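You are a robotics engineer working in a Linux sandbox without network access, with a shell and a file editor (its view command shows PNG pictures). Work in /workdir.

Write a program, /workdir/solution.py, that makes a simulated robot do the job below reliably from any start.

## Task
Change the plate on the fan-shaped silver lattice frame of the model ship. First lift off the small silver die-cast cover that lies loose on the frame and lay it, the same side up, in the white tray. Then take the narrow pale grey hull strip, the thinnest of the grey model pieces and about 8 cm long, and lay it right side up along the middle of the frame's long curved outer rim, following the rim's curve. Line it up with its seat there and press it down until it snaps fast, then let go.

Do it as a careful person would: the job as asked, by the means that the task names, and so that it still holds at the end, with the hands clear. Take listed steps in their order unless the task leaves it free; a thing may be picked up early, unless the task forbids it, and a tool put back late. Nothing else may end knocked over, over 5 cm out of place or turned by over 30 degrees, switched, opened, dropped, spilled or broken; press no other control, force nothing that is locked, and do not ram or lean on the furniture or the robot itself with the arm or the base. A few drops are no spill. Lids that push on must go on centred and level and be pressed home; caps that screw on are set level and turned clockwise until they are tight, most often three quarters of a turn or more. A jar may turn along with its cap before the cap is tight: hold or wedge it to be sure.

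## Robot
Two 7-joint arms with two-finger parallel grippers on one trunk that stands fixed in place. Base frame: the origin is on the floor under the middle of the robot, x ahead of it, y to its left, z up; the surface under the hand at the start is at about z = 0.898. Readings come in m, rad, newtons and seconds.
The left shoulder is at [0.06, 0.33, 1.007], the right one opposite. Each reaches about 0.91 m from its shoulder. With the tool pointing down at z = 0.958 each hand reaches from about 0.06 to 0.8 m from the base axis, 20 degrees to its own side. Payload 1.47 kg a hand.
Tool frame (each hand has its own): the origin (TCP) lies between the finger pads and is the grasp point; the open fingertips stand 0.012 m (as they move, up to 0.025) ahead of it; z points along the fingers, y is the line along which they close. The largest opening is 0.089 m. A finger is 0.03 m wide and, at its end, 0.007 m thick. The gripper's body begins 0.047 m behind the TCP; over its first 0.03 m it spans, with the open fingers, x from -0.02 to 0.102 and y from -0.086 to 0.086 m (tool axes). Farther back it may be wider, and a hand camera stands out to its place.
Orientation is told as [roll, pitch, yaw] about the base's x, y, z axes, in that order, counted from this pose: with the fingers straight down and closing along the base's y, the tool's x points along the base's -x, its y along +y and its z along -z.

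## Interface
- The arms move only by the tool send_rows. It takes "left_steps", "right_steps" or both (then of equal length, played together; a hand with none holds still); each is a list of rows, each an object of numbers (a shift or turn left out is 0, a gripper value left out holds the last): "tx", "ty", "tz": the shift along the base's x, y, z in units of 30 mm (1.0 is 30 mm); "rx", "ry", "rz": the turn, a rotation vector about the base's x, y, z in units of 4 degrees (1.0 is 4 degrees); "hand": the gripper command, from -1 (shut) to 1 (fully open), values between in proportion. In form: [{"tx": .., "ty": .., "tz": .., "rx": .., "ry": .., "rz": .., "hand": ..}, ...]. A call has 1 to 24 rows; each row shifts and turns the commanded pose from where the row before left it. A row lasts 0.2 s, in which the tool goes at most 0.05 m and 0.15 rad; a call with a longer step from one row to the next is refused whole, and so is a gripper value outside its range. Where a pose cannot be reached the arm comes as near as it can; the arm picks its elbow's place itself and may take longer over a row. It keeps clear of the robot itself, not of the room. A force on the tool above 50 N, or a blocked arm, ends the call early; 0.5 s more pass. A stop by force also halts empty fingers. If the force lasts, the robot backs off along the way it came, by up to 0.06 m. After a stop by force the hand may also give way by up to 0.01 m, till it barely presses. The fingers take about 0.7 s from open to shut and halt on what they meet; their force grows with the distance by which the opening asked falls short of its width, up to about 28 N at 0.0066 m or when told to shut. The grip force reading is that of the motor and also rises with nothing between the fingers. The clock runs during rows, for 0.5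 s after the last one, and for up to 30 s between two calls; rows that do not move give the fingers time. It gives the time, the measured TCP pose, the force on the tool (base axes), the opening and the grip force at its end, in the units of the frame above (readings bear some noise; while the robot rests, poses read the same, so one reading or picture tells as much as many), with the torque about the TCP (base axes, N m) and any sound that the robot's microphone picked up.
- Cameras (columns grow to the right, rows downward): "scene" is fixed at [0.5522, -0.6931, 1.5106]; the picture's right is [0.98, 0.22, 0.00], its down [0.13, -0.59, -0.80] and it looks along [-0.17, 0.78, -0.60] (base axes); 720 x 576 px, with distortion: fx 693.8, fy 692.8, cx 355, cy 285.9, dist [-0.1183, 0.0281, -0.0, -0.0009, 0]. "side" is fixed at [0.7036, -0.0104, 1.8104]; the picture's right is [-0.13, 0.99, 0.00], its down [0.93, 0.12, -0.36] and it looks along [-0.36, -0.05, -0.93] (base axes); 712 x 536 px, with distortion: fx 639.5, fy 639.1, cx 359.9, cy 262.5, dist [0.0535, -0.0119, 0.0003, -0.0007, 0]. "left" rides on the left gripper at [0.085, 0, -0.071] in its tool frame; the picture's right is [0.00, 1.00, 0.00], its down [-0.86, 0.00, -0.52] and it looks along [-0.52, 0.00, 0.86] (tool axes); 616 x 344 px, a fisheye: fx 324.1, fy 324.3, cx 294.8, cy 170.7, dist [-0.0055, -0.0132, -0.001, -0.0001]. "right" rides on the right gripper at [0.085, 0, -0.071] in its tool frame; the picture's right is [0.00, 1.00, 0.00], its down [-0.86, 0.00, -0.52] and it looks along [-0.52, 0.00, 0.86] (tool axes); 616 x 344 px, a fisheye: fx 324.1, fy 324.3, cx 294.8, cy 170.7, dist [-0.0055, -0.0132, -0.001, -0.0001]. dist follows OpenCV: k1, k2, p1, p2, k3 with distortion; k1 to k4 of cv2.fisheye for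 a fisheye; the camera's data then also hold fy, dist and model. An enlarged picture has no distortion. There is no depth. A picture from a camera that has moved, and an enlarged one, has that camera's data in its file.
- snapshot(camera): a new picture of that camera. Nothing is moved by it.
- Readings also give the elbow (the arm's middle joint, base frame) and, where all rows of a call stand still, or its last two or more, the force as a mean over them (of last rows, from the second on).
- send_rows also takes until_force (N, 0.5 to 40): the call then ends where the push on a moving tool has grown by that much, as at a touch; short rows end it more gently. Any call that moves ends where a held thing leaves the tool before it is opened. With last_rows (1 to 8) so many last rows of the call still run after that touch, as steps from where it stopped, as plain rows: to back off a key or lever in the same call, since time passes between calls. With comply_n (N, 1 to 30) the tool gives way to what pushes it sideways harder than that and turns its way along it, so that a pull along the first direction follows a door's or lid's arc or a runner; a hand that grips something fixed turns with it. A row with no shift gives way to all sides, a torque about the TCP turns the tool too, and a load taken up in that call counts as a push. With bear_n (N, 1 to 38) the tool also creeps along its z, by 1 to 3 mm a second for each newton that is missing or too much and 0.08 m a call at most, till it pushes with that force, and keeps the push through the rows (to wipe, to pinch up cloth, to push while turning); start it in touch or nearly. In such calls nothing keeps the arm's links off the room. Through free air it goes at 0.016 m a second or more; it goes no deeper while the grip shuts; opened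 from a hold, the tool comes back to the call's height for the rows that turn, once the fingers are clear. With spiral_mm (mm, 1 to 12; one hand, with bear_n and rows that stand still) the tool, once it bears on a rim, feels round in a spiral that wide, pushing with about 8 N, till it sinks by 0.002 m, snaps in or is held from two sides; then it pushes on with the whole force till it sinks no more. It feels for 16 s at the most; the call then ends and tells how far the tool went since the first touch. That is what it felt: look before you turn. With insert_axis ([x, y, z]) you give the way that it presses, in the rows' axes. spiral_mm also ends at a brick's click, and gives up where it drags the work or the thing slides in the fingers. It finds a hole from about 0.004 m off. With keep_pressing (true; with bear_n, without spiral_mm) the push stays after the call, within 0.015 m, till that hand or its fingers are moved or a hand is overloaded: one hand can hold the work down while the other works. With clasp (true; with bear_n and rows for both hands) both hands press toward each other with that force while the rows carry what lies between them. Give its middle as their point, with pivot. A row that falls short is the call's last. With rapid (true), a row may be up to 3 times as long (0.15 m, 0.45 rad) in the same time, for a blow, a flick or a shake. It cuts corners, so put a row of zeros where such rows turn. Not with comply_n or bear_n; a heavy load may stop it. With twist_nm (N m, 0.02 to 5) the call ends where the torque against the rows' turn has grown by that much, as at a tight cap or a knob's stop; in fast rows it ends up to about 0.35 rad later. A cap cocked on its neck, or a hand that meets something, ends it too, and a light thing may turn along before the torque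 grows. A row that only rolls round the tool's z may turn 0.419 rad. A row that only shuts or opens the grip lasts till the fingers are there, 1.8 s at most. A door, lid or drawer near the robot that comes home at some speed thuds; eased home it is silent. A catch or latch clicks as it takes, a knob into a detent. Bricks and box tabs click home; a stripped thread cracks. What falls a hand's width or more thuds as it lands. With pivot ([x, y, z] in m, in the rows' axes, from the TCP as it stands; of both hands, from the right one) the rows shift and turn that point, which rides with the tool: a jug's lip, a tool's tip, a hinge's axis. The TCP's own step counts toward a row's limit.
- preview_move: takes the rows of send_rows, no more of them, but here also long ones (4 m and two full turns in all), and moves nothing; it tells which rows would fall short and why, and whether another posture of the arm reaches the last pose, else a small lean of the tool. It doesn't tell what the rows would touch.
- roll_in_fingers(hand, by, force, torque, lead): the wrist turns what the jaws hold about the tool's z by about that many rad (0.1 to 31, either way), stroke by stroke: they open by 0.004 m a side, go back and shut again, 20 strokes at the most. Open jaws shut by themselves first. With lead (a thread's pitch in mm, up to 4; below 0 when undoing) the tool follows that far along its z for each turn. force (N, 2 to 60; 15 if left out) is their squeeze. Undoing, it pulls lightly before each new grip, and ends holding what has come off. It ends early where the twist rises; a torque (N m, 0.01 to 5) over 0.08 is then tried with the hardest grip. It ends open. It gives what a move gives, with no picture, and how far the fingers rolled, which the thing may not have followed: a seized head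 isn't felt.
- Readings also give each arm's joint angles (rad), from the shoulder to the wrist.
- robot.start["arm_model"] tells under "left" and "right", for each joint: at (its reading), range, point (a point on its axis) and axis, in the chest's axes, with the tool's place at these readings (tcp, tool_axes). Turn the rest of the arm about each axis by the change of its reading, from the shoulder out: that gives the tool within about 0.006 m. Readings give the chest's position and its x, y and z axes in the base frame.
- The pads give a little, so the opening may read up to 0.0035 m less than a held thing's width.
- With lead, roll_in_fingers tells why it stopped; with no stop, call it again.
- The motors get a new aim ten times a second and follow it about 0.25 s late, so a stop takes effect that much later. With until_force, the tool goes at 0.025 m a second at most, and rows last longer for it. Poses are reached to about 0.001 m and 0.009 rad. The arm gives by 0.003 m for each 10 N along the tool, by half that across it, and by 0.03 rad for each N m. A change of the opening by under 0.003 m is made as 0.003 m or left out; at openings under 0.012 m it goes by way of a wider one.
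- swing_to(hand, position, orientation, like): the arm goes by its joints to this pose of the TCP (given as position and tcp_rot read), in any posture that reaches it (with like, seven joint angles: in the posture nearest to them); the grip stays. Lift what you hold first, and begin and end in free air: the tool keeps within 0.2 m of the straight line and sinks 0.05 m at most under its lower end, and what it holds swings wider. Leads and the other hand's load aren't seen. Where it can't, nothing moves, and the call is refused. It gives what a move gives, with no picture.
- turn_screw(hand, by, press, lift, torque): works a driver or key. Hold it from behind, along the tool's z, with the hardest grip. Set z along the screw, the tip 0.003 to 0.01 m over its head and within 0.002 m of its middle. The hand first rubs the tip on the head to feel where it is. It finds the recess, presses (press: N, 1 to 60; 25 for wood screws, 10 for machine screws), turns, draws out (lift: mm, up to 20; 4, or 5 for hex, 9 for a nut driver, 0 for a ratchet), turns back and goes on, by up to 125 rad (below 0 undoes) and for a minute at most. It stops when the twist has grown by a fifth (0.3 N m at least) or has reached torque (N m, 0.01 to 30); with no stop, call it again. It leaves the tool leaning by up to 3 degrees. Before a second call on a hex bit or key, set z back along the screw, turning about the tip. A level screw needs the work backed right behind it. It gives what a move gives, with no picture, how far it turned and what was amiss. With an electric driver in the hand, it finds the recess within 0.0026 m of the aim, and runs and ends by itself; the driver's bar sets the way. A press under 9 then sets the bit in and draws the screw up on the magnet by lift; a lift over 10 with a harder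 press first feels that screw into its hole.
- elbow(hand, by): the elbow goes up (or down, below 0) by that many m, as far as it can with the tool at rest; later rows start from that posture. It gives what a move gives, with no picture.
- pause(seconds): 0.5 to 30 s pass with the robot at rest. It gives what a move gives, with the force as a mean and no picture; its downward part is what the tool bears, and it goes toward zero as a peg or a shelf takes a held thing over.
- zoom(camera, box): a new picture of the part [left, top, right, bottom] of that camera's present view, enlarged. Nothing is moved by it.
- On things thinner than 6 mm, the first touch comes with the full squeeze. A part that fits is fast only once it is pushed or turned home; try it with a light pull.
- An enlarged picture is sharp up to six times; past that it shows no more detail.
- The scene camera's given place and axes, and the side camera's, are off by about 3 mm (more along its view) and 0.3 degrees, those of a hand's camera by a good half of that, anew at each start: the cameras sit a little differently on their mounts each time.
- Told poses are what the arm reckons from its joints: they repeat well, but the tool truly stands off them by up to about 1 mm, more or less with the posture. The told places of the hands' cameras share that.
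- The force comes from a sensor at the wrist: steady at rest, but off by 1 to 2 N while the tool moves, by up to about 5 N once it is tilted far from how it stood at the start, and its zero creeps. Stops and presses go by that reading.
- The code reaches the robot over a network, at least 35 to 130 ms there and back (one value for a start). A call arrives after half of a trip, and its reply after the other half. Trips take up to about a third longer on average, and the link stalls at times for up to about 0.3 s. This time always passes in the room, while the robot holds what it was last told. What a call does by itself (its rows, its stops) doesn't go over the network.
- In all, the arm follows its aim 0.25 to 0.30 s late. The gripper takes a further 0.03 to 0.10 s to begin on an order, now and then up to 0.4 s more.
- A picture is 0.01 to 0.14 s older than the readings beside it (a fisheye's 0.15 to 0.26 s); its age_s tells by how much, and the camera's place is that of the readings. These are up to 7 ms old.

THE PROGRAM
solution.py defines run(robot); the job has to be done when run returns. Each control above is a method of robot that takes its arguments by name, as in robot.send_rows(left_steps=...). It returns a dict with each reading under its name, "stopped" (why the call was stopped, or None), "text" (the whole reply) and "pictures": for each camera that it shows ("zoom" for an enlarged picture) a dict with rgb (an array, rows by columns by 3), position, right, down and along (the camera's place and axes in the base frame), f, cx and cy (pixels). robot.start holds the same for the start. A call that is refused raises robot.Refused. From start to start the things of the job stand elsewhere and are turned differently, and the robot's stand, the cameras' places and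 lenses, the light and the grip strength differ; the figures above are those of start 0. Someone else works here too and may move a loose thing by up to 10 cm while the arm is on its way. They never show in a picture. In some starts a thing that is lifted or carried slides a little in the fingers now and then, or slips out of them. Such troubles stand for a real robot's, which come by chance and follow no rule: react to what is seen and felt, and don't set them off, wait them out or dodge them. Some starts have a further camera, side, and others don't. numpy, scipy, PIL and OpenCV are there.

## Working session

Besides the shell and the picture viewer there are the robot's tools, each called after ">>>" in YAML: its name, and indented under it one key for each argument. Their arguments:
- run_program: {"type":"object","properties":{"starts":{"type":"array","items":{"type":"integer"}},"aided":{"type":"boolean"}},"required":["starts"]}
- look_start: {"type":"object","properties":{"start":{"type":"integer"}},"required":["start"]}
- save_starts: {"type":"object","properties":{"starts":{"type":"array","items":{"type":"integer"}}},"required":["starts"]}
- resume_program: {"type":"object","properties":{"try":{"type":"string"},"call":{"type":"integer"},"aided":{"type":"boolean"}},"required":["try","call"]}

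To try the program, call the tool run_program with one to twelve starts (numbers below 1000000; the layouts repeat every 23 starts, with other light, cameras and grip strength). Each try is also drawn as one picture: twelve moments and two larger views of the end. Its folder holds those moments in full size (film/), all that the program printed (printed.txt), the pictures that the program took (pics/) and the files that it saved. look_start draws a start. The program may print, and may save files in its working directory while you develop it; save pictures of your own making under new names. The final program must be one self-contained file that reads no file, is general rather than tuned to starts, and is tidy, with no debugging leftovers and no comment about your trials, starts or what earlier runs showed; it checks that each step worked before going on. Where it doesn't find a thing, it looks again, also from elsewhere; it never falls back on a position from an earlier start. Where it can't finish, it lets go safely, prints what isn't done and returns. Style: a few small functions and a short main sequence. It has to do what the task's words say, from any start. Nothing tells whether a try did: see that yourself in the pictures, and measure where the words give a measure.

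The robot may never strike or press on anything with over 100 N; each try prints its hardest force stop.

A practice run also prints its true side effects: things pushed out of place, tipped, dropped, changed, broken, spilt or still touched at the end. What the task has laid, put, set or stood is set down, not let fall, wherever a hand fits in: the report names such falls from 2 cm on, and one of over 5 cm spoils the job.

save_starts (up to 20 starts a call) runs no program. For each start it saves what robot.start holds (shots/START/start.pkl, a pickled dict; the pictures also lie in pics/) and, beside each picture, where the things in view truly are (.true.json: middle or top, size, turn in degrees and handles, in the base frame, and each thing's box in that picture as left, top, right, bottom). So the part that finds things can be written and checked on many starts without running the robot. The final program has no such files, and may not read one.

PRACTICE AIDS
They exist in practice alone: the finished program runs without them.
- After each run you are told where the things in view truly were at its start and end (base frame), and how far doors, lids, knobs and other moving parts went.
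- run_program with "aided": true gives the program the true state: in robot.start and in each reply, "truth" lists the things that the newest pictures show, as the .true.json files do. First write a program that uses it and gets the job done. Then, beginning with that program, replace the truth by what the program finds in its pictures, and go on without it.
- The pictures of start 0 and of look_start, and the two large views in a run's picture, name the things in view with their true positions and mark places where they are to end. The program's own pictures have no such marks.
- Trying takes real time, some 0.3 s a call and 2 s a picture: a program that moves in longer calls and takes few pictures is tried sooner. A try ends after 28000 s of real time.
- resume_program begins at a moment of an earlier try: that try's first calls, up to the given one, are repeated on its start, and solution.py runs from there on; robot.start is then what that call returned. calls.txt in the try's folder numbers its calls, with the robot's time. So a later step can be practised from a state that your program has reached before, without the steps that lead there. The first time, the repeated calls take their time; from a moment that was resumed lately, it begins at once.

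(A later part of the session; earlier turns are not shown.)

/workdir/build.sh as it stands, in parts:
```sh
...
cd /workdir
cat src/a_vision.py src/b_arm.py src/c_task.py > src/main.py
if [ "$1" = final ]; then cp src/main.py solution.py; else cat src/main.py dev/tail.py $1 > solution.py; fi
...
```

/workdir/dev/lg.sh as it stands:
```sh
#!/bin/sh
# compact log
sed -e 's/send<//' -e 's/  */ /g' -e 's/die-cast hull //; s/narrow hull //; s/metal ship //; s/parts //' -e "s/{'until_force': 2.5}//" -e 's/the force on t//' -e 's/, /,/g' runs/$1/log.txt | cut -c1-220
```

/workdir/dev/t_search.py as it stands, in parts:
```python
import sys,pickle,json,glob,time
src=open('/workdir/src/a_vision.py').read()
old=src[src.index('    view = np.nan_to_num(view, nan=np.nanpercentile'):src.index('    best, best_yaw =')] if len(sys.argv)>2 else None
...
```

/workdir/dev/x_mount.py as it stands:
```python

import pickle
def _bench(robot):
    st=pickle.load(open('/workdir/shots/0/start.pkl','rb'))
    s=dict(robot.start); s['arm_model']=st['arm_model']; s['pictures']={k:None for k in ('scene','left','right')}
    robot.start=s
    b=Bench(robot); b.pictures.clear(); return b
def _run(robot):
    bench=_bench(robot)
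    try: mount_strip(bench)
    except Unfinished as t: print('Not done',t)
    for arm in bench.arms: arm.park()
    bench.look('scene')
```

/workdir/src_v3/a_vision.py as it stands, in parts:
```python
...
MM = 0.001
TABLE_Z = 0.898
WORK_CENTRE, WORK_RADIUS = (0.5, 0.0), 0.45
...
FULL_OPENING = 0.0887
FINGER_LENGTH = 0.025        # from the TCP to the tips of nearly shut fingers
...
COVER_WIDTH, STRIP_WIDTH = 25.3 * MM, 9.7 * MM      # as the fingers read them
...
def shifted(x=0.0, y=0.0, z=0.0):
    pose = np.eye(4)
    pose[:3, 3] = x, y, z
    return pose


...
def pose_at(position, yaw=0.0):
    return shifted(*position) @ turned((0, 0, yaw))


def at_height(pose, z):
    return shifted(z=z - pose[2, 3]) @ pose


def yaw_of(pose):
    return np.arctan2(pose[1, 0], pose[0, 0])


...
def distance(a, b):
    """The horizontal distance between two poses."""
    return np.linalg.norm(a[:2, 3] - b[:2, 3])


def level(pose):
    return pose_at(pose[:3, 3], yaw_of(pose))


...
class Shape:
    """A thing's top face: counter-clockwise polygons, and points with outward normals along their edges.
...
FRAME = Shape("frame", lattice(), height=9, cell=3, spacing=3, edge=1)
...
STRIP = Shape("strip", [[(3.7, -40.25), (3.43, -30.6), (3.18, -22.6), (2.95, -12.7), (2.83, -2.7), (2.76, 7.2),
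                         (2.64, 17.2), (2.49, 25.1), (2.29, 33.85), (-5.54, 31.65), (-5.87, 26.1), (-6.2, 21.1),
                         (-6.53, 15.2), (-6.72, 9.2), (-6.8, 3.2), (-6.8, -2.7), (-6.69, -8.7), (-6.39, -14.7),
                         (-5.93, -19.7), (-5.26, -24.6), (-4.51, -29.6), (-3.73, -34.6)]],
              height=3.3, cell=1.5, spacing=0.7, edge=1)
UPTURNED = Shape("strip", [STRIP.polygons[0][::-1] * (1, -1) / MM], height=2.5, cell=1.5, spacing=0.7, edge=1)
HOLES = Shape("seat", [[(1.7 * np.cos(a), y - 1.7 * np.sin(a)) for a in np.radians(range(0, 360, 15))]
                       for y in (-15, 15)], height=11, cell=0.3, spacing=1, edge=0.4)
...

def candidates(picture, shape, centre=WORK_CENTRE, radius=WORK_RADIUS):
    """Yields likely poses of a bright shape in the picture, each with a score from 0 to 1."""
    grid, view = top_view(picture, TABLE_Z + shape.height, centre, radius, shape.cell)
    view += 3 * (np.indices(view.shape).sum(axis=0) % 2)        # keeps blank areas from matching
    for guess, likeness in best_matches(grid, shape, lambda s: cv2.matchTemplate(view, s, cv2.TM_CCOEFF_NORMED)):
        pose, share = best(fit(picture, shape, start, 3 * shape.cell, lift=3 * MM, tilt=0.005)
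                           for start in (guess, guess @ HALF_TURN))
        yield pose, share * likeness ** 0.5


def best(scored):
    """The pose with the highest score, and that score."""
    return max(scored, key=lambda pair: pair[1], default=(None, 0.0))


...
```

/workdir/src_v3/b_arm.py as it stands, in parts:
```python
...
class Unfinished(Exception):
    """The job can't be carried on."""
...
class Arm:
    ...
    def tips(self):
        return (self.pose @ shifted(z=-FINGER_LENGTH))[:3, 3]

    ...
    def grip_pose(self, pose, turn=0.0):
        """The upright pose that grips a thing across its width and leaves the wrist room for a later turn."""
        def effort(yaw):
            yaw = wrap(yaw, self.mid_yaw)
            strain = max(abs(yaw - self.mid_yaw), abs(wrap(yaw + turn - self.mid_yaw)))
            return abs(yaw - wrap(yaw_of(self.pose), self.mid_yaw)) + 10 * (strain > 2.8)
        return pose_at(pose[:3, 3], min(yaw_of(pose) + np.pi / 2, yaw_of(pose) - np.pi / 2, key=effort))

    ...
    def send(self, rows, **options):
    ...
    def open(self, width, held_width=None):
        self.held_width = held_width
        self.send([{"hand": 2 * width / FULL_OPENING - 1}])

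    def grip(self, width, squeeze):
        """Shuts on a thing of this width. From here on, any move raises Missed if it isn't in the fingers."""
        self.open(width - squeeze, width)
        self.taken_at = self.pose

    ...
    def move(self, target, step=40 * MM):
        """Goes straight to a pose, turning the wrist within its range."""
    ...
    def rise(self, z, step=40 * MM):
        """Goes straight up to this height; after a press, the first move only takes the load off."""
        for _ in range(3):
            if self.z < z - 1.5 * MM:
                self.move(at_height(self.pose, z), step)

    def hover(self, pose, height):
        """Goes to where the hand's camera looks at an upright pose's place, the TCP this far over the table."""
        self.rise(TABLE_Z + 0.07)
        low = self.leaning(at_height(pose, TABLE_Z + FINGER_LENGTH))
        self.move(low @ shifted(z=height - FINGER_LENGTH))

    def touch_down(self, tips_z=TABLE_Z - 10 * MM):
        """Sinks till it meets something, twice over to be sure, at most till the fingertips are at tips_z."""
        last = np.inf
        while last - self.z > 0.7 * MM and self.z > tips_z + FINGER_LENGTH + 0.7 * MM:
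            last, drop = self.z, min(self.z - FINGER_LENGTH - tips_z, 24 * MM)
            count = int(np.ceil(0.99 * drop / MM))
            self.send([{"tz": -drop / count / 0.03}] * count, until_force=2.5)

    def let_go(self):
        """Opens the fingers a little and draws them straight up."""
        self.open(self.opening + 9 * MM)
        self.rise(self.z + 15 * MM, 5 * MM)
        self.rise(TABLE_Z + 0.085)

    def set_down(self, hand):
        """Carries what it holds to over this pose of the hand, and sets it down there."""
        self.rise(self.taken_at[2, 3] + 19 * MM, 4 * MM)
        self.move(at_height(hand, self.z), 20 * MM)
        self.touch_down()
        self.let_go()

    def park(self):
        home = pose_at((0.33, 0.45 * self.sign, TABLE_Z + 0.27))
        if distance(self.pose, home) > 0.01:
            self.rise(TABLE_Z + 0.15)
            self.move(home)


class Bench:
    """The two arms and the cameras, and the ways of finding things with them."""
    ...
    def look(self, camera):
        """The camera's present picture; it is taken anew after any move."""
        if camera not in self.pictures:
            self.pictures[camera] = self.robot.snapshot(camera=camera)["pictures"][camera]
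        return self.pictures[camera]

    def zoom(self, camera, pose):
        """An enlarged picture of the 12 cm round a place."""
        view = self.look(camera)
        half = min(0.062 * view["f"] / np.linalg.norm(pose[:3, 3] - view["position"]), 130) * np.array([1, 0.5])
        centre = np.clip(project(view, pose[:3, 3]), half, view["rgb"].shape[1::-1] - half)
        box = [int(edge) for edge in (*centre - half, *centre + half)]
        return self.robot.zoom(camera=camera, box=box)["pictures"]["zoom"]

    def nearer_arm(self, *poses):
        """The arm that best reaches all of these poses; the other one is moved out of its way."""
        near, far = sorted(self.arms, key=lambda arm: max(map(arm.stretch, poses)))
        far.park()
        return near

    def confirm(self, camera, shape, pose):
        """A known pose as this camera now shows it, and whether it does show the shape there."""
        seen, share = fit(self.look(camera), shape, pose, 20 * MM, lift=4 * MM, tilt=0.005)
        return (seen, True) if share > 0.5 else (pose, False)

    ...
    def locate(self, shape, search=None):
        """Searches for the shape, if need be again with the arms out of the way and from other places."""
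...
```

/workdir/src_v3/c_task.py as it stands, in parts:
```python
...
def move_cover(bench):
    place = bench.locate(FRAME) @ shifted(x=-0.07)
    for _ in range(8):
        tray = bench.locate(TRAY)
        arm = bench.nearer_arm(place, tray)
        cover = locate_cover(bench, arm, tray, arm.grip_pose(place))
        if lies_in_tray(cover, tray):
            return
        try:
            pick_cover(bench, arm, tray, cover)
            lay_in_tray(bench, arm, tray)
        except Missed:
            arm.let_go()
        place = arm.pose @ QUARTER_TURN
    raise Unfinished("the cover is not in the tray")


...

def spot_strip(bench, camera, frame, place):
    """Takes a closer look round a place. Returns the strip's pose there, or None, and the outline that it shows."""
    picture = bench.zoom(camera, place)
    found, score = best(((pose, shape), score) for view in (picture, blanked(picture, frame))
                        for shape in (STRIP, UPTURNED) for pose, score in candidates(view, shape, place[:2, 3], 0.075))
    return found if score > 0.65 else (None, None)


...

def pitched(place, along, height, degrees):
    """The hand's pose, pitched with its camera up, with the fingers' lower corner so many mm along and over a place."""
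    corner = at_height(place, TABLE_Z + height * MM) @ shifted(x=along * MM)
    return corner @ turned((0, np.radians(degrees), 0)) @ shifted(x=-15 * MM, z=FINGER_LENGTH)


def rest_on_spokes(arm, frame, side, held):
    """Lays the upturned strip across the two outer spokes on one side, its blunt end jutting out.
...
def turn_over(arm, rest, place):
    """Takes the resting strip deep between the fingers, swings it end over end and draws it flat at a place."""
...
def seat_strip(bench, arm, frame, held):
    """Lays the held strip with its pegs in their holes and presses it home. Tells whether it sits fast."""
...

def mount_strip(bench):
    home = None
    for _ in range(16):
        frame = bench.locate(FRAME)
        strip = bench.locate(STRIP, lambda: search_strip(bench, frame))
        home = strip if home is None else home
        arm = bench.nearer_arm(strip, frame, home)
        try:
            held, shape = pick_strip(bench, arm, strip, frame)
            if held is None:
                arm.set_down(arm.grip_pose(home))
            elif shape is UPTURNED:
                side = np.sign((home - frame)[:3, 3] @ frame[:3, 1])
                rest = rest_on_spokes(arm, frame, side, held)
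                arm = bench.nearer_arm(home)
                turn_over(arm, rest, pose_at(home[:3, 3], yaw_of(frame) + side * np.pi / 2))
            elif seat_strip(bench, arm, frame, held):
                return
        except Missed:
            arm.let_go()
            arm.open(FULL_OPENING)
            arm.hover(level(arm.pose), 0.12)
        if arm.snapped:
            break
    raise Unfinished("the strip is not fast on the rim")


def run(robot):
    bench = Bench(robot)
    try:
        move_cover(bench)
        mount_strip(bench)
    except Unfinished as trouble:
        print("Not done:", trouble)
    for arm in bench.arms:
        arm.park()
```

```bash
cd /workdir && python3 - <<'EOF'
import re
p='src/a_vision.py'; s=open(p).read()
s=s.replace('''def candidates(picture, shape, centre=WORK_CENTRE, radius=WORK_RADIUS):''','''def candidates(picture, shape, centre=WORK_CENTRE, radius=WORK_RADIUS, tilt=0.005):''')
s=s.replace('''lift=3 * MM, tilt=0.005)
                           for start''','''lift=3 * MM, tilt=tilt)
                           for start''')
open(p,'w').write(s)

p='src/c_task.py'; s=open(p).read()
a=s.index('def spot_strip'); b=s.index('def pitched')
s=s[:a]+'''def spot_strip(bench, camera, frame, place, reach):
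    """Takes a closer look round a place. Returns the strip's pose and outline within reach of it, and a score."""
    picture = bench.zoom(camera, place)
    return best(((level(pose), shape), score)
                for view in (picture, blanked(picture, frame)) for shape in (STRIP, UPTURNED)
                for pose, score in candidates(view, shape, place[:2, 3], 0.075, tilt=0.1)
                if distance(pose, place) < reach)


def search_strip(bench, frame):
    """The strip's pose at the likeliest place that passes a closer look, or None."""
    frames = {camera: bench.confirm(camera, FRAME, frame)[0] for camera in bench.cameras}
    places = [(score, place, camera) for camera in bench.cameras
              for place, score in candidates(blanked(bench.look(camera), frames[camera]), STRIP)]
    for _, place, camera in sorted(places, key=lambda entry: -entry[0])[:6]:
        found, score = spot_strip(bench, camera, frames[camera], place, 50 * MM)
        if score > 0.65:
            return found[0]
    return None


def inspect_strip(bench, arm, strip, frame):
    """Checks the strip's place from close by.

    Returns its pose, its outline, and the frame's edges as seen from the strip's middle.
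    """
    arm.open(24 * MM)
    arm.hover(arm.grip_pose(strip, yaw_of(frame) - yaw_of(strip)), 0.058)
    frame, _ = bench.confirm(arm.side, FRAME, frame)
    found, score = spot_strip(bench, arm.side, frame, strip, 25 * MM)
    if score < 0.45:
        raise Missed
    strip, shape = found
    return strip, shape, (FRAME.points @ frame[:3, :3].T + frame[:3, 3] - (strip @ MIDDLE)[:3, 3]) @ strip[:3, :2]


def free_spots(bars):
    """The places along the strip at which the fingers can reach the table."""
    return [along for along in GRIP_SPOTS if np.abs(bars - (0, along)).max(axis=1).min() > 18 * MM]


def pick_strip(arm, strip, bars, turn):
    """Grips the strip by its long edges, as deep as the fingers go: between the bars, or else at its raised end."""
    support = np.median([y for x, y in bars if abs(x) < 5 * MM and abs(y) < 37 * MM] or [0])
    raised = np.clip(support + np.copysign(12 * MM, support), -27 * MM, 27 * MM)
    spot = strip @ MIDDLE @ shifted(y=min(free_spots(bars), key=abs, default=raised))
    arm.open(16 * MM)
    arm.move(at_height(arm.grip_pose(spot, turn), TABLE_Z + FINGER_LENGTH + 20 * MM), 10 * MM)
    arm.touch_down()
    arm.send([{"tz": -0.6 * MM / 0.03}])
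    arm.grip(STRIP_WIDTH, 3.7 * MM)


def drag_strip(arm, strip, bars):
    """Draws the strip away from a bar that it lies along, with the shut fingertips on its back."""
    away = -np.sign(sum(x for x, y in bars if abs(x) < 20 * MM and abs(y) < 25 * MM) or 1)
    spot = arm.grip_pose(strip @ MIDDLE @ shifted(x=away * 4.5 * MM))
    arm.open(0)
    arm.move(at_height(spot, TABLE_Z + FINGER_LENGTH + 20 * MM), 10 * MM)
    arm.touch_down()
    arm.move(shifted(*away * 13 * MM * strip[:2, 0], z=-0.6 * MM) @ arm.pose, 3 * MM)
    arm.let_go()


'''+s[b:]
a=s.index('def mount_strip')
s=s[:a]+'''def mount_strip(bench):
    """Each round takes the strip as it lies: back from the frame to the table, over if upturned, else to its seat."""
    home, gripped = None, True
    for _ in range(16):
        frame = bench.locate(FRAME)
        strip = bench.locate(STRIP, lambda: search_strip(bench, frame))
        home = strip if home is None else home
        arm = bench.nearer_arm(strip, frame, home)
        try:
            strip, shape, bars = inspect_strip(bench, arm, strip, frame)
            room = len(free_spots(bars)) / len(GRIP_SPOTS)
            if room == 0 and not gripped:
                drag_strip(arm, strip, bars)
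                gripped = True
                continue
            gripped = False
            pick_strip(arm, strip, bars, yaw_of(frame) - yaw_of(strip))
            gripped, held = True, np.linalg.inv(arm.pose) @ strip
            if room < 1 or arm.tips[2] > TABLE_Z + 2 * MM:
                arm.set_down(arm.grip_pose(home))
            elif shape is UPTURNED:
                side = np.sign((home - frame)[:3, 3] @ frame[:3, 1])
                rest = rest_on_spokes(arm, frame, side, held)
                arm = bench.nearer_arm(home)
                turn_over(arm, rest, pose_at(home[:3, 3], yaw_of(frame) + side * np.pi / 2))
            elif seat_strip(bench, arm, frame, held):
                return
        except Missed:
            arm.let_go()
            arm.open(FULL_OPENING)
            arm.hover(level(arm.pose), 0.12)
        if arm.snapped:
            break
    raise Unfinished("it did not snap into its seat")


def run(robot):
    bench = Bench(robot)
    steps = [(move_cover, "laying the cover in the tray"), (mount_strip, "snapping the strip onto the rim")]
    try:
        while steps:
            steps[0][0](bench)
            steps.pop(0)
    except (Unfinished, robot.Refused) as trouble:
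        print(f"Not done: {' and '.join(name for _, name in steps)} ({trouble}).")
    for arm in bench.arms:
        arm.park()
'''
s=s.replace('raise Unfinished("the cover is not in the tray")','raise Unfinished("it kept getting away from the fingers")')
open(p,'w').write(s)

p='src/a_vision.py'; s=open(p).read()
s=s.replace('''HOLES = Shape(''','''MIDDLE = shifted(x=-2 * MM)              # from the strip's origin to halfway between its long edges
GRIP_SPOTS = np.arange(-24, 25, 3) * MM  # along the strip
HOLES = Shape(''')
open(p,'w').write(s)

p='src/b_arm.py'; s=open(p).read()
s=s.replace('''    def park(self):
        home''','''    def park(self):
        """Goes out of the way, first setting down anything that it still holds."""
        if self.held_width:
            self.held_width = None
            self.touch_down()
            self.let_go()
        home''')
open(p,'w').write(s)
EOF
grep -n "##" runs/051_start53/log.txt runs/051_start51/log.txt runs/051_start46/log.txt | cut -c1-170; sh dev/lg.sh 051_start53 | grep -n -B6 "## 0" | cut -c1-150;  sh dev/lg.sh 051_start51 | grep -B6 "## 4" | cut -c1-150; sh dev/lg.sh 051_start46 | grep -B6 "## 11" | cut -c1-150
```

```text
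runs/051_start53/log.txt:128:## 0 picked depth -0.3 op 9.6 | seat ([0.387, -0.151, 0.899], -90.0, 0)
runs/051_start53/log.txt:164:## 1 picked depth -0.3 op 9.6 MISSED op 7.3 | slip ([0.387, -0.151, 0.899], -90.0, 0)
runs/051_start53/log.txt:200:## 2 picked depth -0.3 op 9.6 MISSED op 7.3 MISSED op 5.9 | slip ([0.387, -0.151, 0.899], -90.0, 0)
runs/051_start53/log.txt:236:## 3 picked depth -0.3 op 9.6 MISSED op 7.3 MISSED op 5.9 MISSED op 5.9 | slip ([0.387, -0.151, 0.899], -90.0, 0)
runs/051_start53/log.txt:272:## 4 picked depth -0.3 op 9.6 MISSED op 7.3 MISSED op 5.9 MISSED op 5.9 MISSED op 5.6 | slip ([0.387, -0.151, 0.899], -90.0, 0)
runs/051_start53/log.txt:308:## 5 picked depth -0.3 op 9.6 MISSED op 7.3 MISSED op 5.9 MISSED op 5.9 MISSED op 5.6 MISSED op 6.9 | slip ([0.387, -0.151, 0.899], -90.0, 0)
runs/051_start53/log.txt:344:## 6 picked depth -0.3 op 9.6 MISSED op 7.3 MISSED op 5.9 MISSED op 5.9 MISSED op 5.6 MISSED op 6.9 MISSED op 5.6 | slip ([0.387, -0.151, 0.8
runs/051_start53/log.txt:381:## 7 picked depth -0.3 op 9.6 MISSED op 7.3 MISSED op 5.9 MISSED op 5.9 MISSED op 5.6 MISSED op 6.9 MISSED op 5.6 MISSED op 5.3 | slip ([0.38
runs/051_start53/log.txt:418:## 8 picked depth -0.3 op 9.6 MISSED op 7.3 MISSED op 5.9 MISSED op 5.9 MISSED op 5.6 MISSED op 6.9 MISSED op 5.6 MISSED op 5.3 MISSED op 5.6
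runs/051_start53/log.txt:454:## 9 picked depth -0.3 op 9.6 MISSED op 7.3 MISSED op 5.9 MISSED op 5.9 MISSED op 5.6 MISSED op 6.9 MISSED op 5.6 MISSED op 5.3 MISSED op 5.6
runs/051_start53/log.txt:490:## 10 picked depth -0.3 op 9.6 MISSED op 7.3 MISSED op 5.9 MISSED op 5.9 MISSED op 5.6 MISSED op 6.9 MISSED op 5.6 MISSED op 5.3 MISSED op 5.
runs/051_start53/log.txt:526:## 11 picked depth -0.3 op 9.6 MISSED op 7.3 MISSED op 5.9 MISSED op 5.9 MISSED op 5.6 MISSED op 6.9 MISSED op 5.6 MISSED op 5.3 MISSED op 5.
runs/051_start51/log.txt:128:## 0 picked depth -0.1 op 9.6 | any ([0.477, -0.061, 0.908], 0.0, 177)
runs/051_start51/log.txt:167:## 1 UNSEEN MISSED op 0.8 | slip ([0.477, -0.066, 0.908], 4.0, 177)
runs/051_start51/log.txt:217:## 2 picked depth 9.1 op 8.4 -> home ([0.397, 0.24, 0.899], 89.0, 178) | home ([0.397, 0.24, 0.899], 89.0, 178)
runs/051_start51/log.txt:262:## 3 picked depth -0.1 op 9.2 | any ([0.554, 0.055, 0.899], 110.0, 0)
runs/051_start51/log.txt:307:## 4 picked depth 1.1 op 9.2 | any ([0.446, 0.02, 0.908], 101.0, 14)
runs/051_start51/log.txt:347:## 5 UNSEEN MISSED op 6.0 | slip ([0.443, 0.019, 0.908], 95.0, 14)
runs/051_start51/log.txt:387:## 6 UNSEEN MISSED op 5.6 | slip ([0.443, 0.019, 0.908], 94.0, 14)
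runs/051_start51/log.txt:426:## 7 UNSEEN MISSED op 5.2 | slip ([0.443, 0.019, 0.908], 93.0, 14)
runs/051_start51/log.txt:465:## 8 UNSEEN MISSED op 5.6 | slip ([0.442, 0.017, 0.908], 88.0, 2)
runs/051_start51/log.txt:502:## 9 UNSEEN MISSED op 5.6 MISSED op 7.6 | slip ([0.442, 0.017, 0.908], 89.0, 2)
runs/051_start51/log.txt:540:## 10 UNSEEN MISSED op 5.6 MISSED op 7.6 MISSED op 6.8 | slip ([0.443, 0.018, 0.908], 88.0, 14)
runs/051_start51/log.txt:579:## 11 UNSEEN MISSED op 4.8 | slip ([0.443, 0.018, 0.908], 89.0, 14)
runs/051_start46/log.txt:132:## 0 picked depth -0.4 op 9.6 MISSED op 6.8 | slip ([0.471, 0.007, 0.906], -137.0, 170)
runs/051_start46/log.txt:181:## 1 UNSEEN depth 0.0 op 9.2 -> home ([0.351, 0.156, 0.899], -88.0, 178) | home ([0.351, 0.156, 0.899], -88.0, 178)
runs/051_start46/log.txt:224:## 2 picked depth -0.2 op 9.2 | sight ([0.474, -0.121, 0.905], -81.0, 170)
runs/051_start46/log.txt:274:## 3 UNSEEN depth 0.7 op 9.6 -> home ([0.351, 0.149, 0.899], -89.0, 178) | home ([0.351, 0.149, 0.899], -89.0, 178)
runs/051_start46/log.txt:313:## 4 picked depth -0.1 op 9.2 MISSED op 6.4 | slip ([0.427, -0.009, 0.908], -88.0, 177)
runs/051_start46/log.txt:354:## 5 picked depth -0.1 op 9.2 MISSED op 6.4 MISSED op 7.2 | slip ([0.422, -0.009, 0.906], -87.0, 169)
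runs/051_start46/log.txt:409:## 6 UNSEEN depth 9.0 op 8.8 MISSED op 7.2 | slip ([0.35, 0.119, 0.899], -92.0, 178)
runs/051_start46/log.txt:453:## 7 picked depth -0.4 op 9.2 | sight ([0.476, -0.115, 0.906], -75.0, 169)
runs/051_start46/log.txt:506:## 8 UNSEEN depth 9.1 op 8.8 -> home ([0.351, 0.113, 0.899], -91.0, 178) | home ([0.351, 0.113, 0.899], -91.0, 178)
runs/051_start46/log.txt:550:## 9 picked depth -0.6 op 9.2 | sight ([0.478, -0.115, 0.906], -82.0, 169)
runs/051_start46/log.txt:599:## 10 UNSEEN depth -0.3 op 9.2 -> home ([0.349, 0.153, 0.899], -89.0, 178) | home ([0.349, 0.153, 0.899], -89.0, 178)
runs/051_start46/log.txt:643:## 11 picked depth -0.7 op 9.6 | any ([0.516, -0.076, 0.899], -83.0, 178)
122- 65 zoom {'camera': 'right','box': [215,89,406,185]}
123- 66 zoom {'camera': 'side','box': [415,253,482,287]}
124- 67 98.3 R open n=1 p=[379.4,-143.2,1017.8] rot=[-0.1,-0.3,-100.2] F=[0.5,-0.2,-0.3] op=24.4 g=0 
125- 68 99.5 R follow n=2 p=[387.4,-151.5,955.3] rot=[-0.1,0.0,-90.1] F=[0.2,0.0,-0.2] op=24.4 g=0 
126- 69 snapshot {'camera': 'right'}
127- 70 zoom {'camera': 'right','box': [168,119,428,249]}
128:## 0 picked depth -0.3 op 9.6 | seat ([0.387,-0.151,0.899],-90.0,0)
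187 zoom {'camera': 'left','box': [176,55,384,159]}
188 zoom {'camera': 'side','box': [316,275,385,310]}
189 224.4 L open n=1 p=[453.7,2.3,1018.1] rot=[0.4,0.0,-87.7] F=[0.6,0.6,-0.5] op=23.6 g=0 
190 225.4 L follow n=2 p=[445.7,20.5,956.6] rot=[-0.1,0.0,-79.0] F=[0.2,0.8,0.4] op=23.6 g=0 
191 snapshot {'camera': 'left'}
192 zoom {'camera': 'left','box': [164,130,424,260]}
## 4 picked depth 1.1 op 9.2 | any ([0.446,0.02,0.908],101.0,14)
410 zoom {'camera': 'right','box': [211,95,401,189]}
411 zoom {'camera': 'side','box': [347,187,404,216]}
412 491.9 R open n=1 p=[511.3,-68.0,1018.3] rot=[0.1,0.2,-98.6] F=[0.1,0.3,-0.4] op=24.1 g=0 
413 493.0 R follow n=2 p=[516.0,-76.2,955.2] rot=[-0.2,-0.1,-82.9] F=[-0.1,0.3,-0.4] op=24.1 g=0 
414 snapshot {'camera': 'right'}
415 zoom {'camera': 'right','box': [169,122,429,252]}
## 11 picked depth -0.7 op 9.6 | any ([0.516,-0.076,0.899],-83.0,178)
```

```bash
cd /workdir && python3 - <<'EOF'
p='src/c_task.py'; s=open(p).read()
s=s.replace('''    spot = strip @ MIDDLE @ shifted(y=min(free_spots(bars), key=abs, default=raised))
    arm.open(16 * MM)
''','''    free = free_spots(bars)
    spot = strip @ MIDDLE @ shifted(y=min(free, key=abs, default=raised))
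    if len(free) < len(GRIP_SPOTS):
        arm.open(16 * MM)
''')
open(p,'w').write(s)
EOF
grep -m1 "TRUE narrow" runs/051_start53/log.txt runs/051_start51/log.txt runs/051_start46/log.txt
cat > dev/withhome.sh <<'EOF'
#!/bin/sh
cd /workdir; ./build.sh dev/x_mount.py; sed -i "s/home, gripped = None, True/home, gripped = pose_at(($1, $2, 0.9), 0), True/" solution.py
EOF
sh dev/withhome.sh 0.35 0.15; sed -n 1,3p runs/051_start53/calls.txt; grep -n "^ *70\b" runs/051_start53/calls.txt | cut -c1-150; ls runs/051_start53
```

```text
runs/051_start53/log.txt:      TRUE narrow hull strip ([0.349, 0.098, 0.899], -90.0, 0)
runs/051_start51/log.txt:      TRUE narrow hull strip ([0.399, 0.198, 0.899], -90.0, 0)
runs/051_start46/log.txt:      TRUE narrow hull strip ([0.349, 0.148, 0.899], -90.0, 0)
830 solution.py
1 6.3 s send_rows
2 7.1 s send_rows
3 10.1 s send_rows
70:70 99.6 s zoom
calls.txt
fallen.pkl
film
film.png
log.txt
pics
printed.txt
solution.py
```

```bash
cd /workdir && sh dev/withhome.sh 0.35 0.10
```

```text
830 solution.py
```

>>> resume_program:
  try: "051_start53"
  call: 67
  aided: true

```text
start 53: the program ran to its end; ended at 251 s after 141 calls; force stops 1, the hardest at 50 N; side effects: spine strip tipped; picture: runs/052_start53/film.png
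truly, at the start (base frame, m): die-cast hull cover middle [0.319, -0.151, 0.912], turned -90.0 degrees; parts tray top [0.62, -0.1, 0.903], turned -90.0 degrees; metal ship frame middle [0.288, -0.15, 0.903], turned -90.0 degrees; narrow hull strip middle [0.349, 0.098, 0.899], turned -90.0 degrees; starboard frame screw middle [0.207, -0.194, 0.913], turned to -0.0 degrees (shut 0.0, open 3240.0); tweezers middle [0.596, 0.03, 0.905], turned -21.0 degrees; tweezers leg middle [0.591, 0.038, 0.905], turned to -0.0 degrees (shut 0.0, open 5.0); port frame screw middle [0.207, -0.106, 0.913], turned to -0.0 degrees (shut 0.0, open 3240.0); phone middle [0.595, 0.193, 0.906], turned -96.0 degrees; measuring cup middle [0.664, 0.06, 0.916], turned -90.0 degrees; remote number 6 key middle [0.661, 0.107, 0.917], slid to -0.0 (shut 0.0, open 0.001); parts tray middle [0.62, -0.1, 0.91], turned -90.0 degrees; remote number 5 key middle [0.664, 0.117, 0.917], slid to -0.0 (shut 0.0, open 0.001); wooden stick middle [0.673, 0.077, 0.911], turned 141.0 degrees; remote number 3 key middle [0.671, 0.104, 0.917], slid to -0.0 (shut 0.0, open 0.001); remote number 2 key middle [0.674, 0.114, 0.917], slid to -0.0 (shut 0.0, open 0.001)
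truly, at the end (base frame, m): die-cast hull cover middle [0.616, -0.094, 0.909], turned -92.0 degrees; parts tray top [0.62, -0.1, 0.903], turned -90.0 degrees; metal ship frame middle [0.287, -0.15, 0.903], turned -90.0 degrees; bridge deck middle [0.348, 0.613, 0.907], turned -90.0 degrees; white charging plug middle [0.527, 0.469, 0.9], turned 180.0 degrees; work light key middle [0.573, 0.443, 0.936], slid to -0.0 (shut 0.0, open 0.001); pipette middle [0.543, 0.408, 0.905], turned 8.0 degrees; model holder stand middle [0.56, -0.542, 0.93], turned -90.0 degrees; mixing cup middle [0.581, 0.39, 0.92], turned -50.0 degrees; pocket work light middle [0.593, 0.438, 0.915], turned -90.0 degrees; cable clip middle [0.557, 0.305, 0.906], turned -62.0 degrees; water bottle cap middle [0.35, 0.81, 1.051], turned -90.0 degrees; window insert middle [0.599, -0.452, 0.901], turned -19.0 degrees; hand drill grip middle [0.597, -0.541, 0.914], turned -86.0 degrees; small camera middle [0.607, 0.544, 0.922], turned -148.0 degrees; pink sanding stick middle [0.601, -0.485, 0.902], turned -28.0 degrees
truly, parts that move: starboard frame screw turns from 0 (shut) to 3240 (open) degrees: -0 at the start, -0 to -0 on the way, 0 at the end; tweezers leg turns from 0 (shut) to 5 (open) degrees: -0 at the start, -0 to -0 on the way, -0 at the end; port frame screw turns from 0 (shut) to 3240 (open) degrees: -0 at the start, -0 to -0 on the way, 0 at the end; remote number 6 key slides from 0 (shut) to 1 (open) mm: -0 at the start, -0 to -0 on the way, -0 at the end; remote number 5 key slides from 0 (shut) to 1 (open) mm: -0 at the start, -0 to -0 on the way, -0 at the end; remote number 3 key slides from 0 (shut) to 1 (open) mm: -0 at the start, -0 to -0 on the way, -0 at the end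; remote number 2 key slides from 0 (shut) to 1 (open) mm: -0 at the start, -0 to -0 on the way, -0 at the end; work light key slides from 0 (shut) to 1 (open) mm: -0 at the start, -0 to -0 on the way, -0 at the end
Not done the strip is nowhere to be seen
slips 0
```

```bash
cd /workdir && sh dev/lg.sh 052_start53 | cut -c1-170 | head -120
```

```text
 TRUE cover ([0.616,-0.094,0.909],-92.0,0)
 TRUE tray ([0.62,-0.1],-90.0)
 TRUE frame ([0.288,-0.15,0.903],-90.0,0)
 TRUE strip ([0.387,-0.151,0.899],-90.0,0)
 1 snapshot {'camera': 'scene'}
 find frame (379.9 -148.9 908.2 | 0.04 0.06 0.08) 0.63 0.51
 2 snapshot {'camera': 'left'}
 3 snapshot {'camera': 'right'}
 find frame (375.5 -149.6 909.3 | -0.18 0.13 -0.01) 0.67 0.51
 fit frame (375.5 -149.6 909.3 | 0.00 0.00 -0.01) -> (380.2 -148.9 908.6 | 0.03 0.02 0.08) 0.77
 fit frame (375.5 -149.6 909.3 | 0.00 0.00 -0.01) -> (375.5 -149.6 909.3 | 0.00 0.00 -0.01) 0.00
 fit frame (375.5 -149.6 909.3 | 0.00 0.00 -0.01) -> (375.5 -149.6 909.3 | -0.17 0.12 -0.01) 0.82
 findb strip (825.4 117.3 901.8 | -0.00 0.02 -141.29) 0.46 0.46
 findb strip (800.7 -53.7 900.5 | -0.02 0.05 -92.00) 0.48 0.48
 findb strip (386.0 -147.9 903.3 | -0.02 0.00 0.14) 0.92 0.39
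 4 zoom {'camera': 'right','box': [211,87,407,185]}
 findZ strip (356.1 -156.4 900.5 | -2.65 17.03 -92.81) 0.45 0.34
 findZ UPT (386.2 -152.4 901.3 | -1.04 -0.26 2.14) 0.50 0.46
 findZb strip (386.1 -148.9 902.1 | -0.63 -1.09 0.25) 0.91 0.33
 findZb UPT (386.2 -153.0 901.0 | 0.47 -0.55 2.13) 0.64 0.44
 5 104.8 R open n=1 p=[379.3,-143.3,1018.0] rot=[-0.1,-0.3,-100.2] F=[0.3,-0.2,-0.4] op=24.4 g=0 
 6 105.8 R follow n=2 p=[386.8,-148.9,955.8] rot=[0.0,0.1,-89.6] F=[0.0,-0.2,0.2] op=24.4 g=0 
 7 snapshot {'camera': 'right'}
 fit frame (375.5 -149.6 909.3 | 0.00 0.00 -0.01) -> (375.8 -150.7 908.5 | -0.15 0.02 -0.02) 0.68
 8 zoom {'camera': 'right','box': [168,123,428,253]}
 findZ strip (370.8 -128.1 897.3 | 6.20 20.38 -172.00) 0.48 0.43
 findZ UPT (355.8 -155.7 900.2 | 2.94 -10.96 87.41) 0.44 0.36
 findZb strip (386.0 -149.4 902.1 | -0.41 -1.77 0.11) 0.86 0.36
 findZb UPT (386.1 -154.4 900.4 | -0.08 -1.29 2.06) 0.61 0.38
 9 107.4 R open n=1 p=[386.8,-148.6,956.0] rot=[0.1,0.1,-89.6] F=[0.0,-0.4,0.0] op=16.5 g=0 
 10 108.4 R follow n=2 p=[383.9,-162.4,942.8] rot=[0.1,0.2,-90.1] F=[0.1,-0.3,0.1] op=16.5 g=0 
 11 111.4 R touch_down n=24  p=[383.8,-162.3,933.5] rot=[0.0,0.1,-90.1] F=[0.1,-0.3,0.4] op=16.5 g=0 STOP  
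 12 112.7 R touch_down n=21  p=[383.9,-162.2,933.5] rot=[0.0,0.1,-90.1] F=[0.0,-0.2,0.1] op=16.5 g=0 STOP  
 13 113.5 R pick_strip n=1 p=[383.9,-162.3,933.5] rot=[0.0,0.1,-90.1] F=[0.0,-0.2,0.1] op=16.5 g=0 
 14 114.5 R open n=1 p=[383.8,-162.1,933.2] rot=[0.0,0.1,-90.1] F=[-0.6,0.2,2.0] op=6.9 g=0 
 15 115.5 R open n=1 p=[383.3,-163.1,933.7] rot=[0.0,0.1,-90.1] F=[0.3,-0.9,1.1] op=15.8 g=0 
 16 116.9 R follow n=4 p=[384.0,-162.5,948.3] rot=[0.0,0.2,-90.1] F=[0.1,-0.3,0.1] op=15.8 g=0 
 17 117.7 R follow n=1 p=[383.4,-162.6,983.0] rot=[0.1,0.2,-90.1] F=[0.2,-0.3,0.0] op=15.8 g=0 
 18 119.5 R open n=1 p=[383.6,-162.9,982.8] rot=[-0.1,-0.1,-90.1] F=[0.2,-0.1,-0.4] op=88.8 g=0 
 19 120.3 R follow n=1 p=[383.2,-163.0,1018.2] rot=[0.0,0.0,-90.1] F=[0.1,-0.3,-0.3] op=88.8 g=0 
 20 snapshot {'camera': 'scene'}
 find frame (380.1 -148.8 908.3 | 0.06 0.03 0.11) 0.59 0.43
 21 snapshot {'camera': 'left'}
 22 snapshot {'camera': 'right'}
 find frame (375.7 -149.8 909.3 | -0.25 0.13 0.02) 0.72 0.51
 fit frame (375.7 -149.8 909.3 | 0.00 0.00 0.02) -> (380.3 -148.9 908.6 | 0.05 -0.00 0.11) 0.72
 fit frame (375.7 -149.8 909.3 | 0.00 0.00 0.02) -> (375.7 -149.8 909.3 | 0.00 0.00 0.02) 0.00
 fit frame (375.7 -149.8 909.3 | 0.00 0.00 0.02) -> (375.7 -149.8 909.3 | -0.24 0.13 0.02) 0.88
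 findb strip (389.9 -146.8 901.5 | 0.01 0.00 0.34) 0.76 0.47
 findb strip (831.2 403.4 900.7 | -0.00 -0.00 -97.85) 0.55 0.52
 findb strip (386.2 -148.1 903.6 | -0.03 -0.00 0.09) 0.94 0.37
 23 zoom {'camera': 'right','box': [200,59,403,161]}
 findZ strip (386.5 -148.8 902.5 | -0.57 -1.02 0.16) 0.67 0.46
 findZ UPT (386.6 -152.2 901.6 | -0.89 -0.20 2.03) 0.52 0.46
 findZb strip (386.5 -148.8 902.5 | -0.63 -1.05 0.16) 0.92 0.01
 findZb UPT (386.6 -152.4 901.6 | 0.35 -0.35 2.12) 0.65 0.01
 24 126.0 R open n=1 p=[383.3,-163.0,1017.9] rot=[-0.1,-0.1,-90.1] F=[0.0,-0.3,-0.2] op=24.1 g=0 
 25 127.0 R follow n=2 p=[386.9,-148.8,956.1] rot=[-0.1,0.0,-89.6] F=[0.1,0.1,0.2] op=24.1 g=0 
 26 snapshot {'camera': 'right'}
 fit frame (375.7 -149.8 909.3 | 0.00 0.00 0.02) -> (375.9 -149.9 908.4 | -0.08 -0.03 0.02) 0.67
 27 zoom {'camera': 'right','box': [167,123,427,253]}
 findZ strip (386.6 -148.4 902.7 | -0.27 -1.80 0.20) 0.63 0.45
 findZ UPT (386.7 -152.4 902.3 | 0.51 -0.62 2.12) 0.50 0.47
 findZb strip (386.7 -148.5 902.5 | -0.40 -1.77 0.20) 0.87 0.33
 findZb UPT (386.8 -152.7 901.7 | 0.01 -0.93 2.14) 0.61 0.43
 28 128.7 R open n=1 p=[386.9,-148.6,956.4] rot=[0.0,0.1,-89.6] F=[0.3,0.0,0.2] op=0.0 g=23 
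 29 129.7 R follow n=2 p=[389.6,-148.7,942.7] rot=[0.0,0.0,-89.7] F=[0.1,-0.3,-0.1] op=0.0 g=23 
 30 134.2 R touch_down n=24  p=[389.9,-148.3,925.4] rot=[0.0,0.1,-89.6] F=[0.2,0.0,0.3] op=0.0 g=22 STOP  
 TRUE strip ([0.387,-0.152,0.899],-90.0,0)
 31 135.3 R touch_down n=13  p=[390.0,-148.2,924.9] rot=[0.0,0.0,-89.6] F=[-0.1,-0.2,0.1] op=0.0 g=22 STOP  
 TRUE strip ([0.388,-0.151,0.899],-90.0,1)
 32 136.9 R follow n=5 p=[402.1,-148.2,924.4] rot=[0.0,0.0,-89.6] F=[0.0,-0.1,-0.3] op=0.0 g=22 
 TRUE strip ([0.387,-0.152,0.899],-88.0,0)
 33 138.0 R open n=1 p=[402.0,-148.2,924.5] rot=[0.0,0.1,-89.8] F=[0.1,-0.4,-0.4] op=9.9 g=0 
 TRUE strip ([0.387,-0.152,0.9],-90.0,30)
 34 139.4 R follow n=4 p=[402.4,-149.0,939.7] rot=[0.0,0.1,-89.9] F=[-0.2,-0.3,-0.2] op=9.9 g=0 
 TRUE strip ([0.387,-0.152,0.899],-91.0,0)
 35 140.4 R follow n=2 p=[402.4,-147.9,982.6] rot=[0.1,0.1,-89.8] F=[-0.1,-0.2,-0.5] op=9.9 g=0 
 36 snapshot {'camera': 'scene'}
 find frame (379.9 -148.8 908.2 | 0.02 0.04 0.14) 0.46 0.37
 37 snapshot {'camera': 'left'}
 38 snapshot {'camera': 'right'}
 find frame (375.4 -149.8 909.3 | -0.20 0.08 0.05) 0.63 0.51
 39 143.0 R follow n=2 p=[402.0,-148.2,1048.7] rot=[0.1,0.1,-89.8] F=[0.4,-0.1,-0.1] op=9.9 g=0 
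 40 146.0 R follow n=12 p=[330.1,-451.0,1166.8] rot=[0.0,0.0,0.1] F=[0.1,0.0,-0.1] op=9.9 g=0 
 41 snapshot {'camera': 'scene'}
 find frame (380.0 -148.8 908.3 | 0.06 0.07 0.10) 0.86 0.62
 42 snapshot {'camera': 'left'}
 43 snapshot {'camera': 'right'}
 find frame (374.5 -152.3 908.2 | 0.01 0.12 0.13) 0.86 0.62
 fit frame (374.5 -152.3 908.2 | 0.00 0.00 0.13) -> (380.1 -148.9 908.5 | 0.06 0.05 0.10) 0.95
 fit frame (374.5 -152.3 908.2 | 0.00 0.00 0.13) -> (374.5 -152.3 908.2 | 0.00 0.00 0.13) 0.00
 fit frame (374.5 -152.3 908.2 | 0.00 0.00 0.13) -> (374.5 -152.3 908.2 | 0.01 0.12 0.12) 0.95
 findb strip (811.2 135.3 901.8 | -0.00 0.02 -145.66) 0.45 0.44
 findb strip (795.8 203.4 901.7 | -0.00 0.00 -115.32) 0.53 0.51
 findb strip (385.6 -151.1 902.2 | 0.04 -0.00 -0.68) 0.84 0.55
 44 zoom {'camera': 'right','box': [476,112,561,154]}
 findZ strip (386.4 -149.0 901.3 | 0.06 -1.95 -0.68) 0.61 0.36
 findZ UPT (386.9 -152.3 900.4 | 0.88 3.99 1.59) 0.45 0.40
 findZb strip (386.2 -149.2 901.6 | -0.01 -2.44 -0.71) 0.90 0.08
 findZb UPT (387.0 -152.5 900.2 | 0.21 5.93 1.27) 0.73 0.00
 45 151.2 R open n=1 p=[330.3,-450.5,1166.7] rot=[-0.2,0.1,-0.1] F=[-0.1,-0.2,-0.4] op=24.1 g=0 
 46 154.2 R follow n=12 p=[386.6,-149.7,955.5] rot=[0.1,-0.5,-91.0] F=[0.0,-0.1,-0.5] op=24.1 g=0 
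 47 snapshot {'camera': 'right'}
 fit frame (374.5 -152.3 908.2 | 0.00 0.00 0.13) -> (376.4 -149.0 909.7 | 0.09 -0.04 -0.31) 0.69
 48 zoom {'camera': 'right','box': [167,120,427,250]}
 findZ strip (356.3 -157.9 900.8 | -3.07 12.08 -93.62) 0.49 0.45
 findZ UPT (386.3 -152.4 902.5 | -0.14 -0.43 1.34) 0.50 0.49
 findZb strip (386.3 -148.9 902.6 | -0.50 -1.76 -0.54) 0.86 0.35
 findZb UPT (386.4 -154.3 900.3 | -0.70 -1.36 1.38) 0.60 0.37
 49 155.8 R open n=1 p=[386.4,-149.5,955.8] rot=[0.2,-0.3,-90.8] F=[0.1,-0.2,-0.2] op=15.8 g=0 
 50 156.8 R follow n=2 p=[384.1,-160.9,942.6] rot=[-0.1,0.3,-90.3] F=[0.0,-0.2,-0.3] op=15.8 g=0 
 51 159.9 R touch_down n=24  p=[384.3,-161.1,933.5] rot=[-0.1,0.2,-90.3] F=[-0.1,0.0,0.1] op=15.8 g=0 STOP  
 52 160.9 R touch_down n=21  p=[384.3,-161.1,933.5] rot=[-0.1,0.2,-90.3] F=[0.0,0.1,-0.1] op=15.8 g=0 STOP  
 53 161.7 R pick_strip n=1 p=[384.3,-161.1,933.5] rot=[-0.1,0.2,-90.3] F=[0.1,0.0,0.1] op=15.8 g=0 
 54 162.7 R open n=1 p=[384.2,-160.9,933.1] rot=[-0.1,0.3,-90.3] F=[-0.7,0.7,1.4] op=5.9 g=0 
 55 163.8 R open n=1 p=[384.2,-161.0,933.5] rot=[-0.1,0.2,-90.3] F=[0.5,-0.5,1.0] op=14.9 g=0 
 56 165.2 R follow n=4 p=[384.2,-160.9,948.4] rot=[-0.1,0.3,-90.3] F=[0.0,0.1,-0.2] op=15.2 g=0 
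 57 166.0 R follow n=1 p=[384.2,-161.4,982.9] rot=[0.0,0.3,-90.2] F=[0.2,0.0,0.0] op=15.2 g=0 
 58 167.4 R open n=1 p=[384.4,-161.3,982.8] rot=[-0.1,0.3,-90.3] F=[0.1,-0.1,-0.3] op=88.4 g=0 
```

View /workdir/runs/052_start53/film.png

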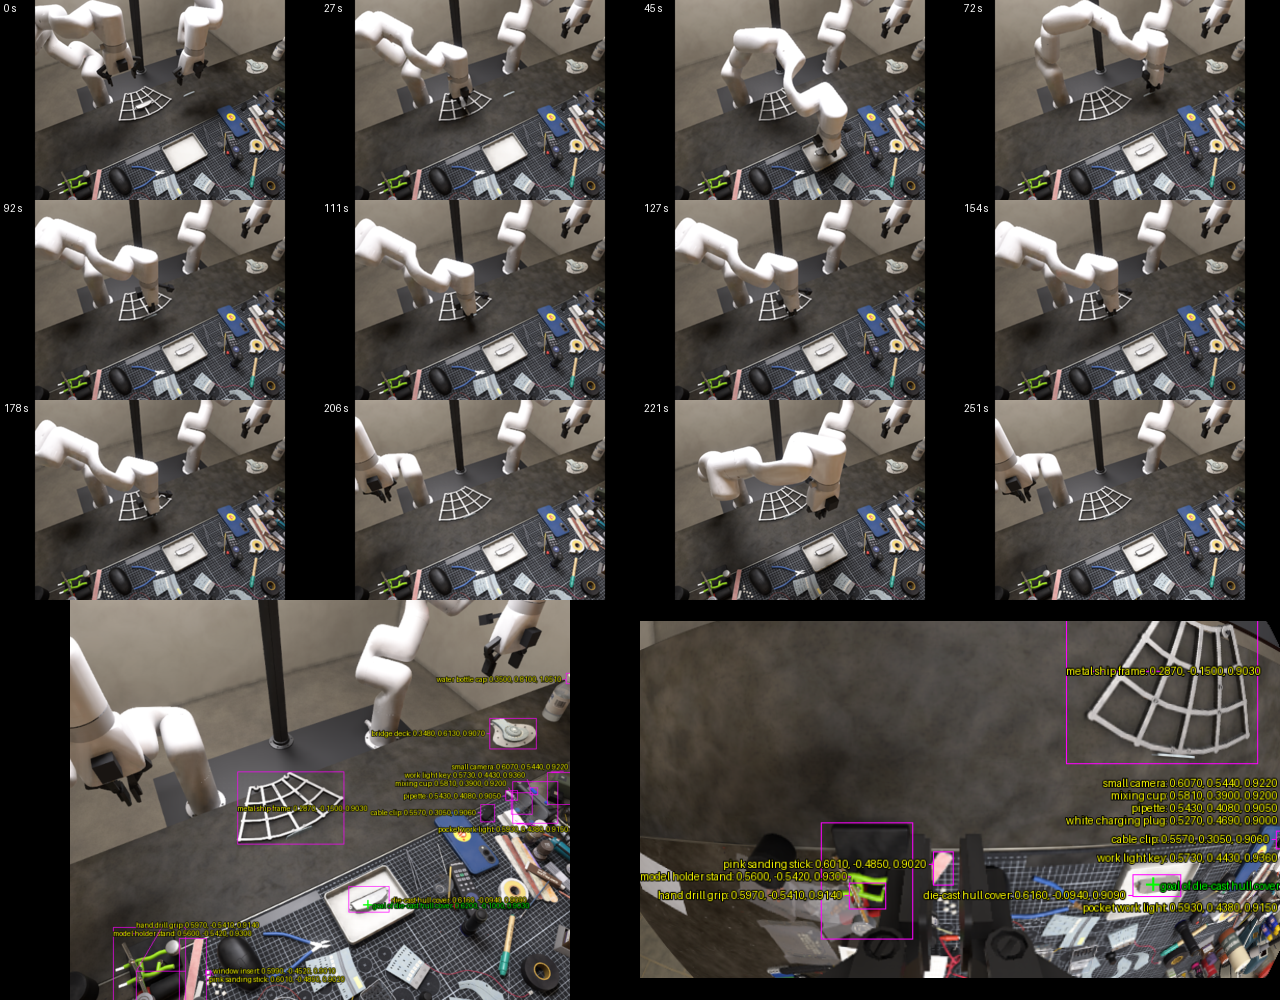

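```bash
cd /workdir && sh dev/lg.sh 052_start53 | cut -c1-170 | sed -n '121,175p' | grep -v -E "snapshot|find|fit|zoom"
```

```text
 59 168.2 R follow n=1 p=[383.9,-160.8,1017.7] rot=[-0.1,0.1,-90.3] F=[-0.3,-0.3,-0.8] op=88.4 g=0 
 64 174.0 R open n=1 p=[384.0,-161.3,1017.9] rot=[-0.1,0.0,-90.3] F=[0.1,-0.1,-0.6] op=24.4 g=0 
 65 175.0 R follow n=2 p=[387.0,-149.5,955.6] rot=[-0.2,-0.1,-90.8] F=[0.1,-0.1,-0.4] op=24.4 g=0 
 68 177.2 R open n=1 p=[386.4,-149.3,956.3] rot=[0.1,-0.1,-90.8] F=[0.2,0.0,-0.2] op=0.0 g=22 
 69 178.2 R follow n=2 p=[390.1,-149.3,942.5] rot=[0.1,-0.1,-90.9] F=[0.0,0.0,-0.2] op=0.0 g=22 
 70 182.8 R touch_down n=24  p=[390.2,-149.3,924.9] rot=[0.1,-0.1,-90.8] F=[0.1,-0.1,0.2] op=0.0 g=23 STOP  
 71 184.1 R touch_down n=12  p=[389.8,-150.0,924.9] rot=[0.1,-0.1,-90.8] F=[0.2,-0.5,0.2] op=0.0 g=22 STOP  
 72 185.7 R follow n=5 p=[402.8,-149.9,923.9] rot=[0.1,-0.1,-90.8] F=[-0.1,0.0,-0.4] op=0.0 g=22 
 TRUE frame ([0.287,-0.15,0.903],-90.0,0)
 73 186.7 R open n=1 p=[402.8,-149.9,923.8] rot=[0.1,-0.1,-90.8] F=[-0.1,-0.2,-0.4] op=9.9 g=0 
 TRUE strip ([0.386,-0.152,0.9],-92.0,24)
 74 187.6 R follow n=4 p=[402.7,-150.6,925.1] rot=[0.1,-0.1,-90.8] F=[-0.1,-0.1,-0.5] op=9.9 g=0 STOP he tool passed its limit at 50 N (the readings are from after the st
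 TRUE strip ([0.384,-0.152,0.902],-90.0,72)
 75 188.8 R follow n=3 p=[402.9,-149.9,938.9] rot=[0.1,0.0,-90.8] F=[0.1,-0.2,-0.5] op=9.9 g=0 
 76 189.8 R follow n=2 p=[402.1,-150.3,983.1] rot=[0.1,0.0,-90.8] F=[0.0,0.3,-0.4] op=9.9 g=0 
 80 192.3 R follow n=2 p=[402.2,-149.6,1048.0] rot=[0.2,0.0,-90.8] F=[0.0,-0.2,-0.5] op=9.9 g=0 
 81 195.3 R follow n=12 p=[330.2,-450.3,1167.6] rot=[-0.2,-0.2,0.3] F=[-0.2,0.3,-0.2] op=9.9 g=0 
```

```bash
cd /workdir && python3 - <<'EOF'
p='src/c_task.py'; s=open(p).read()
s=s.replace('''    arm.move(shifted(*away * 13 * MM * strip[:2, 0], z=-0.6 * MM) @ arm.pose, 3 * MM)
    arm.let_go()
''','''    tx, ty = away * strip[:2, 0] * 2 * MM / 0.03
    arm.send([{}] * 6 + [{"tx": tx, "ty": ty}] * 7, bear_n=6)
    arm.rise(TABLE_Z + 0.12)
''')
open(p,'w').write(s)
EOF
sh dev/withhome.sh 0.35 0.10
```

```text
831 solution.py
```

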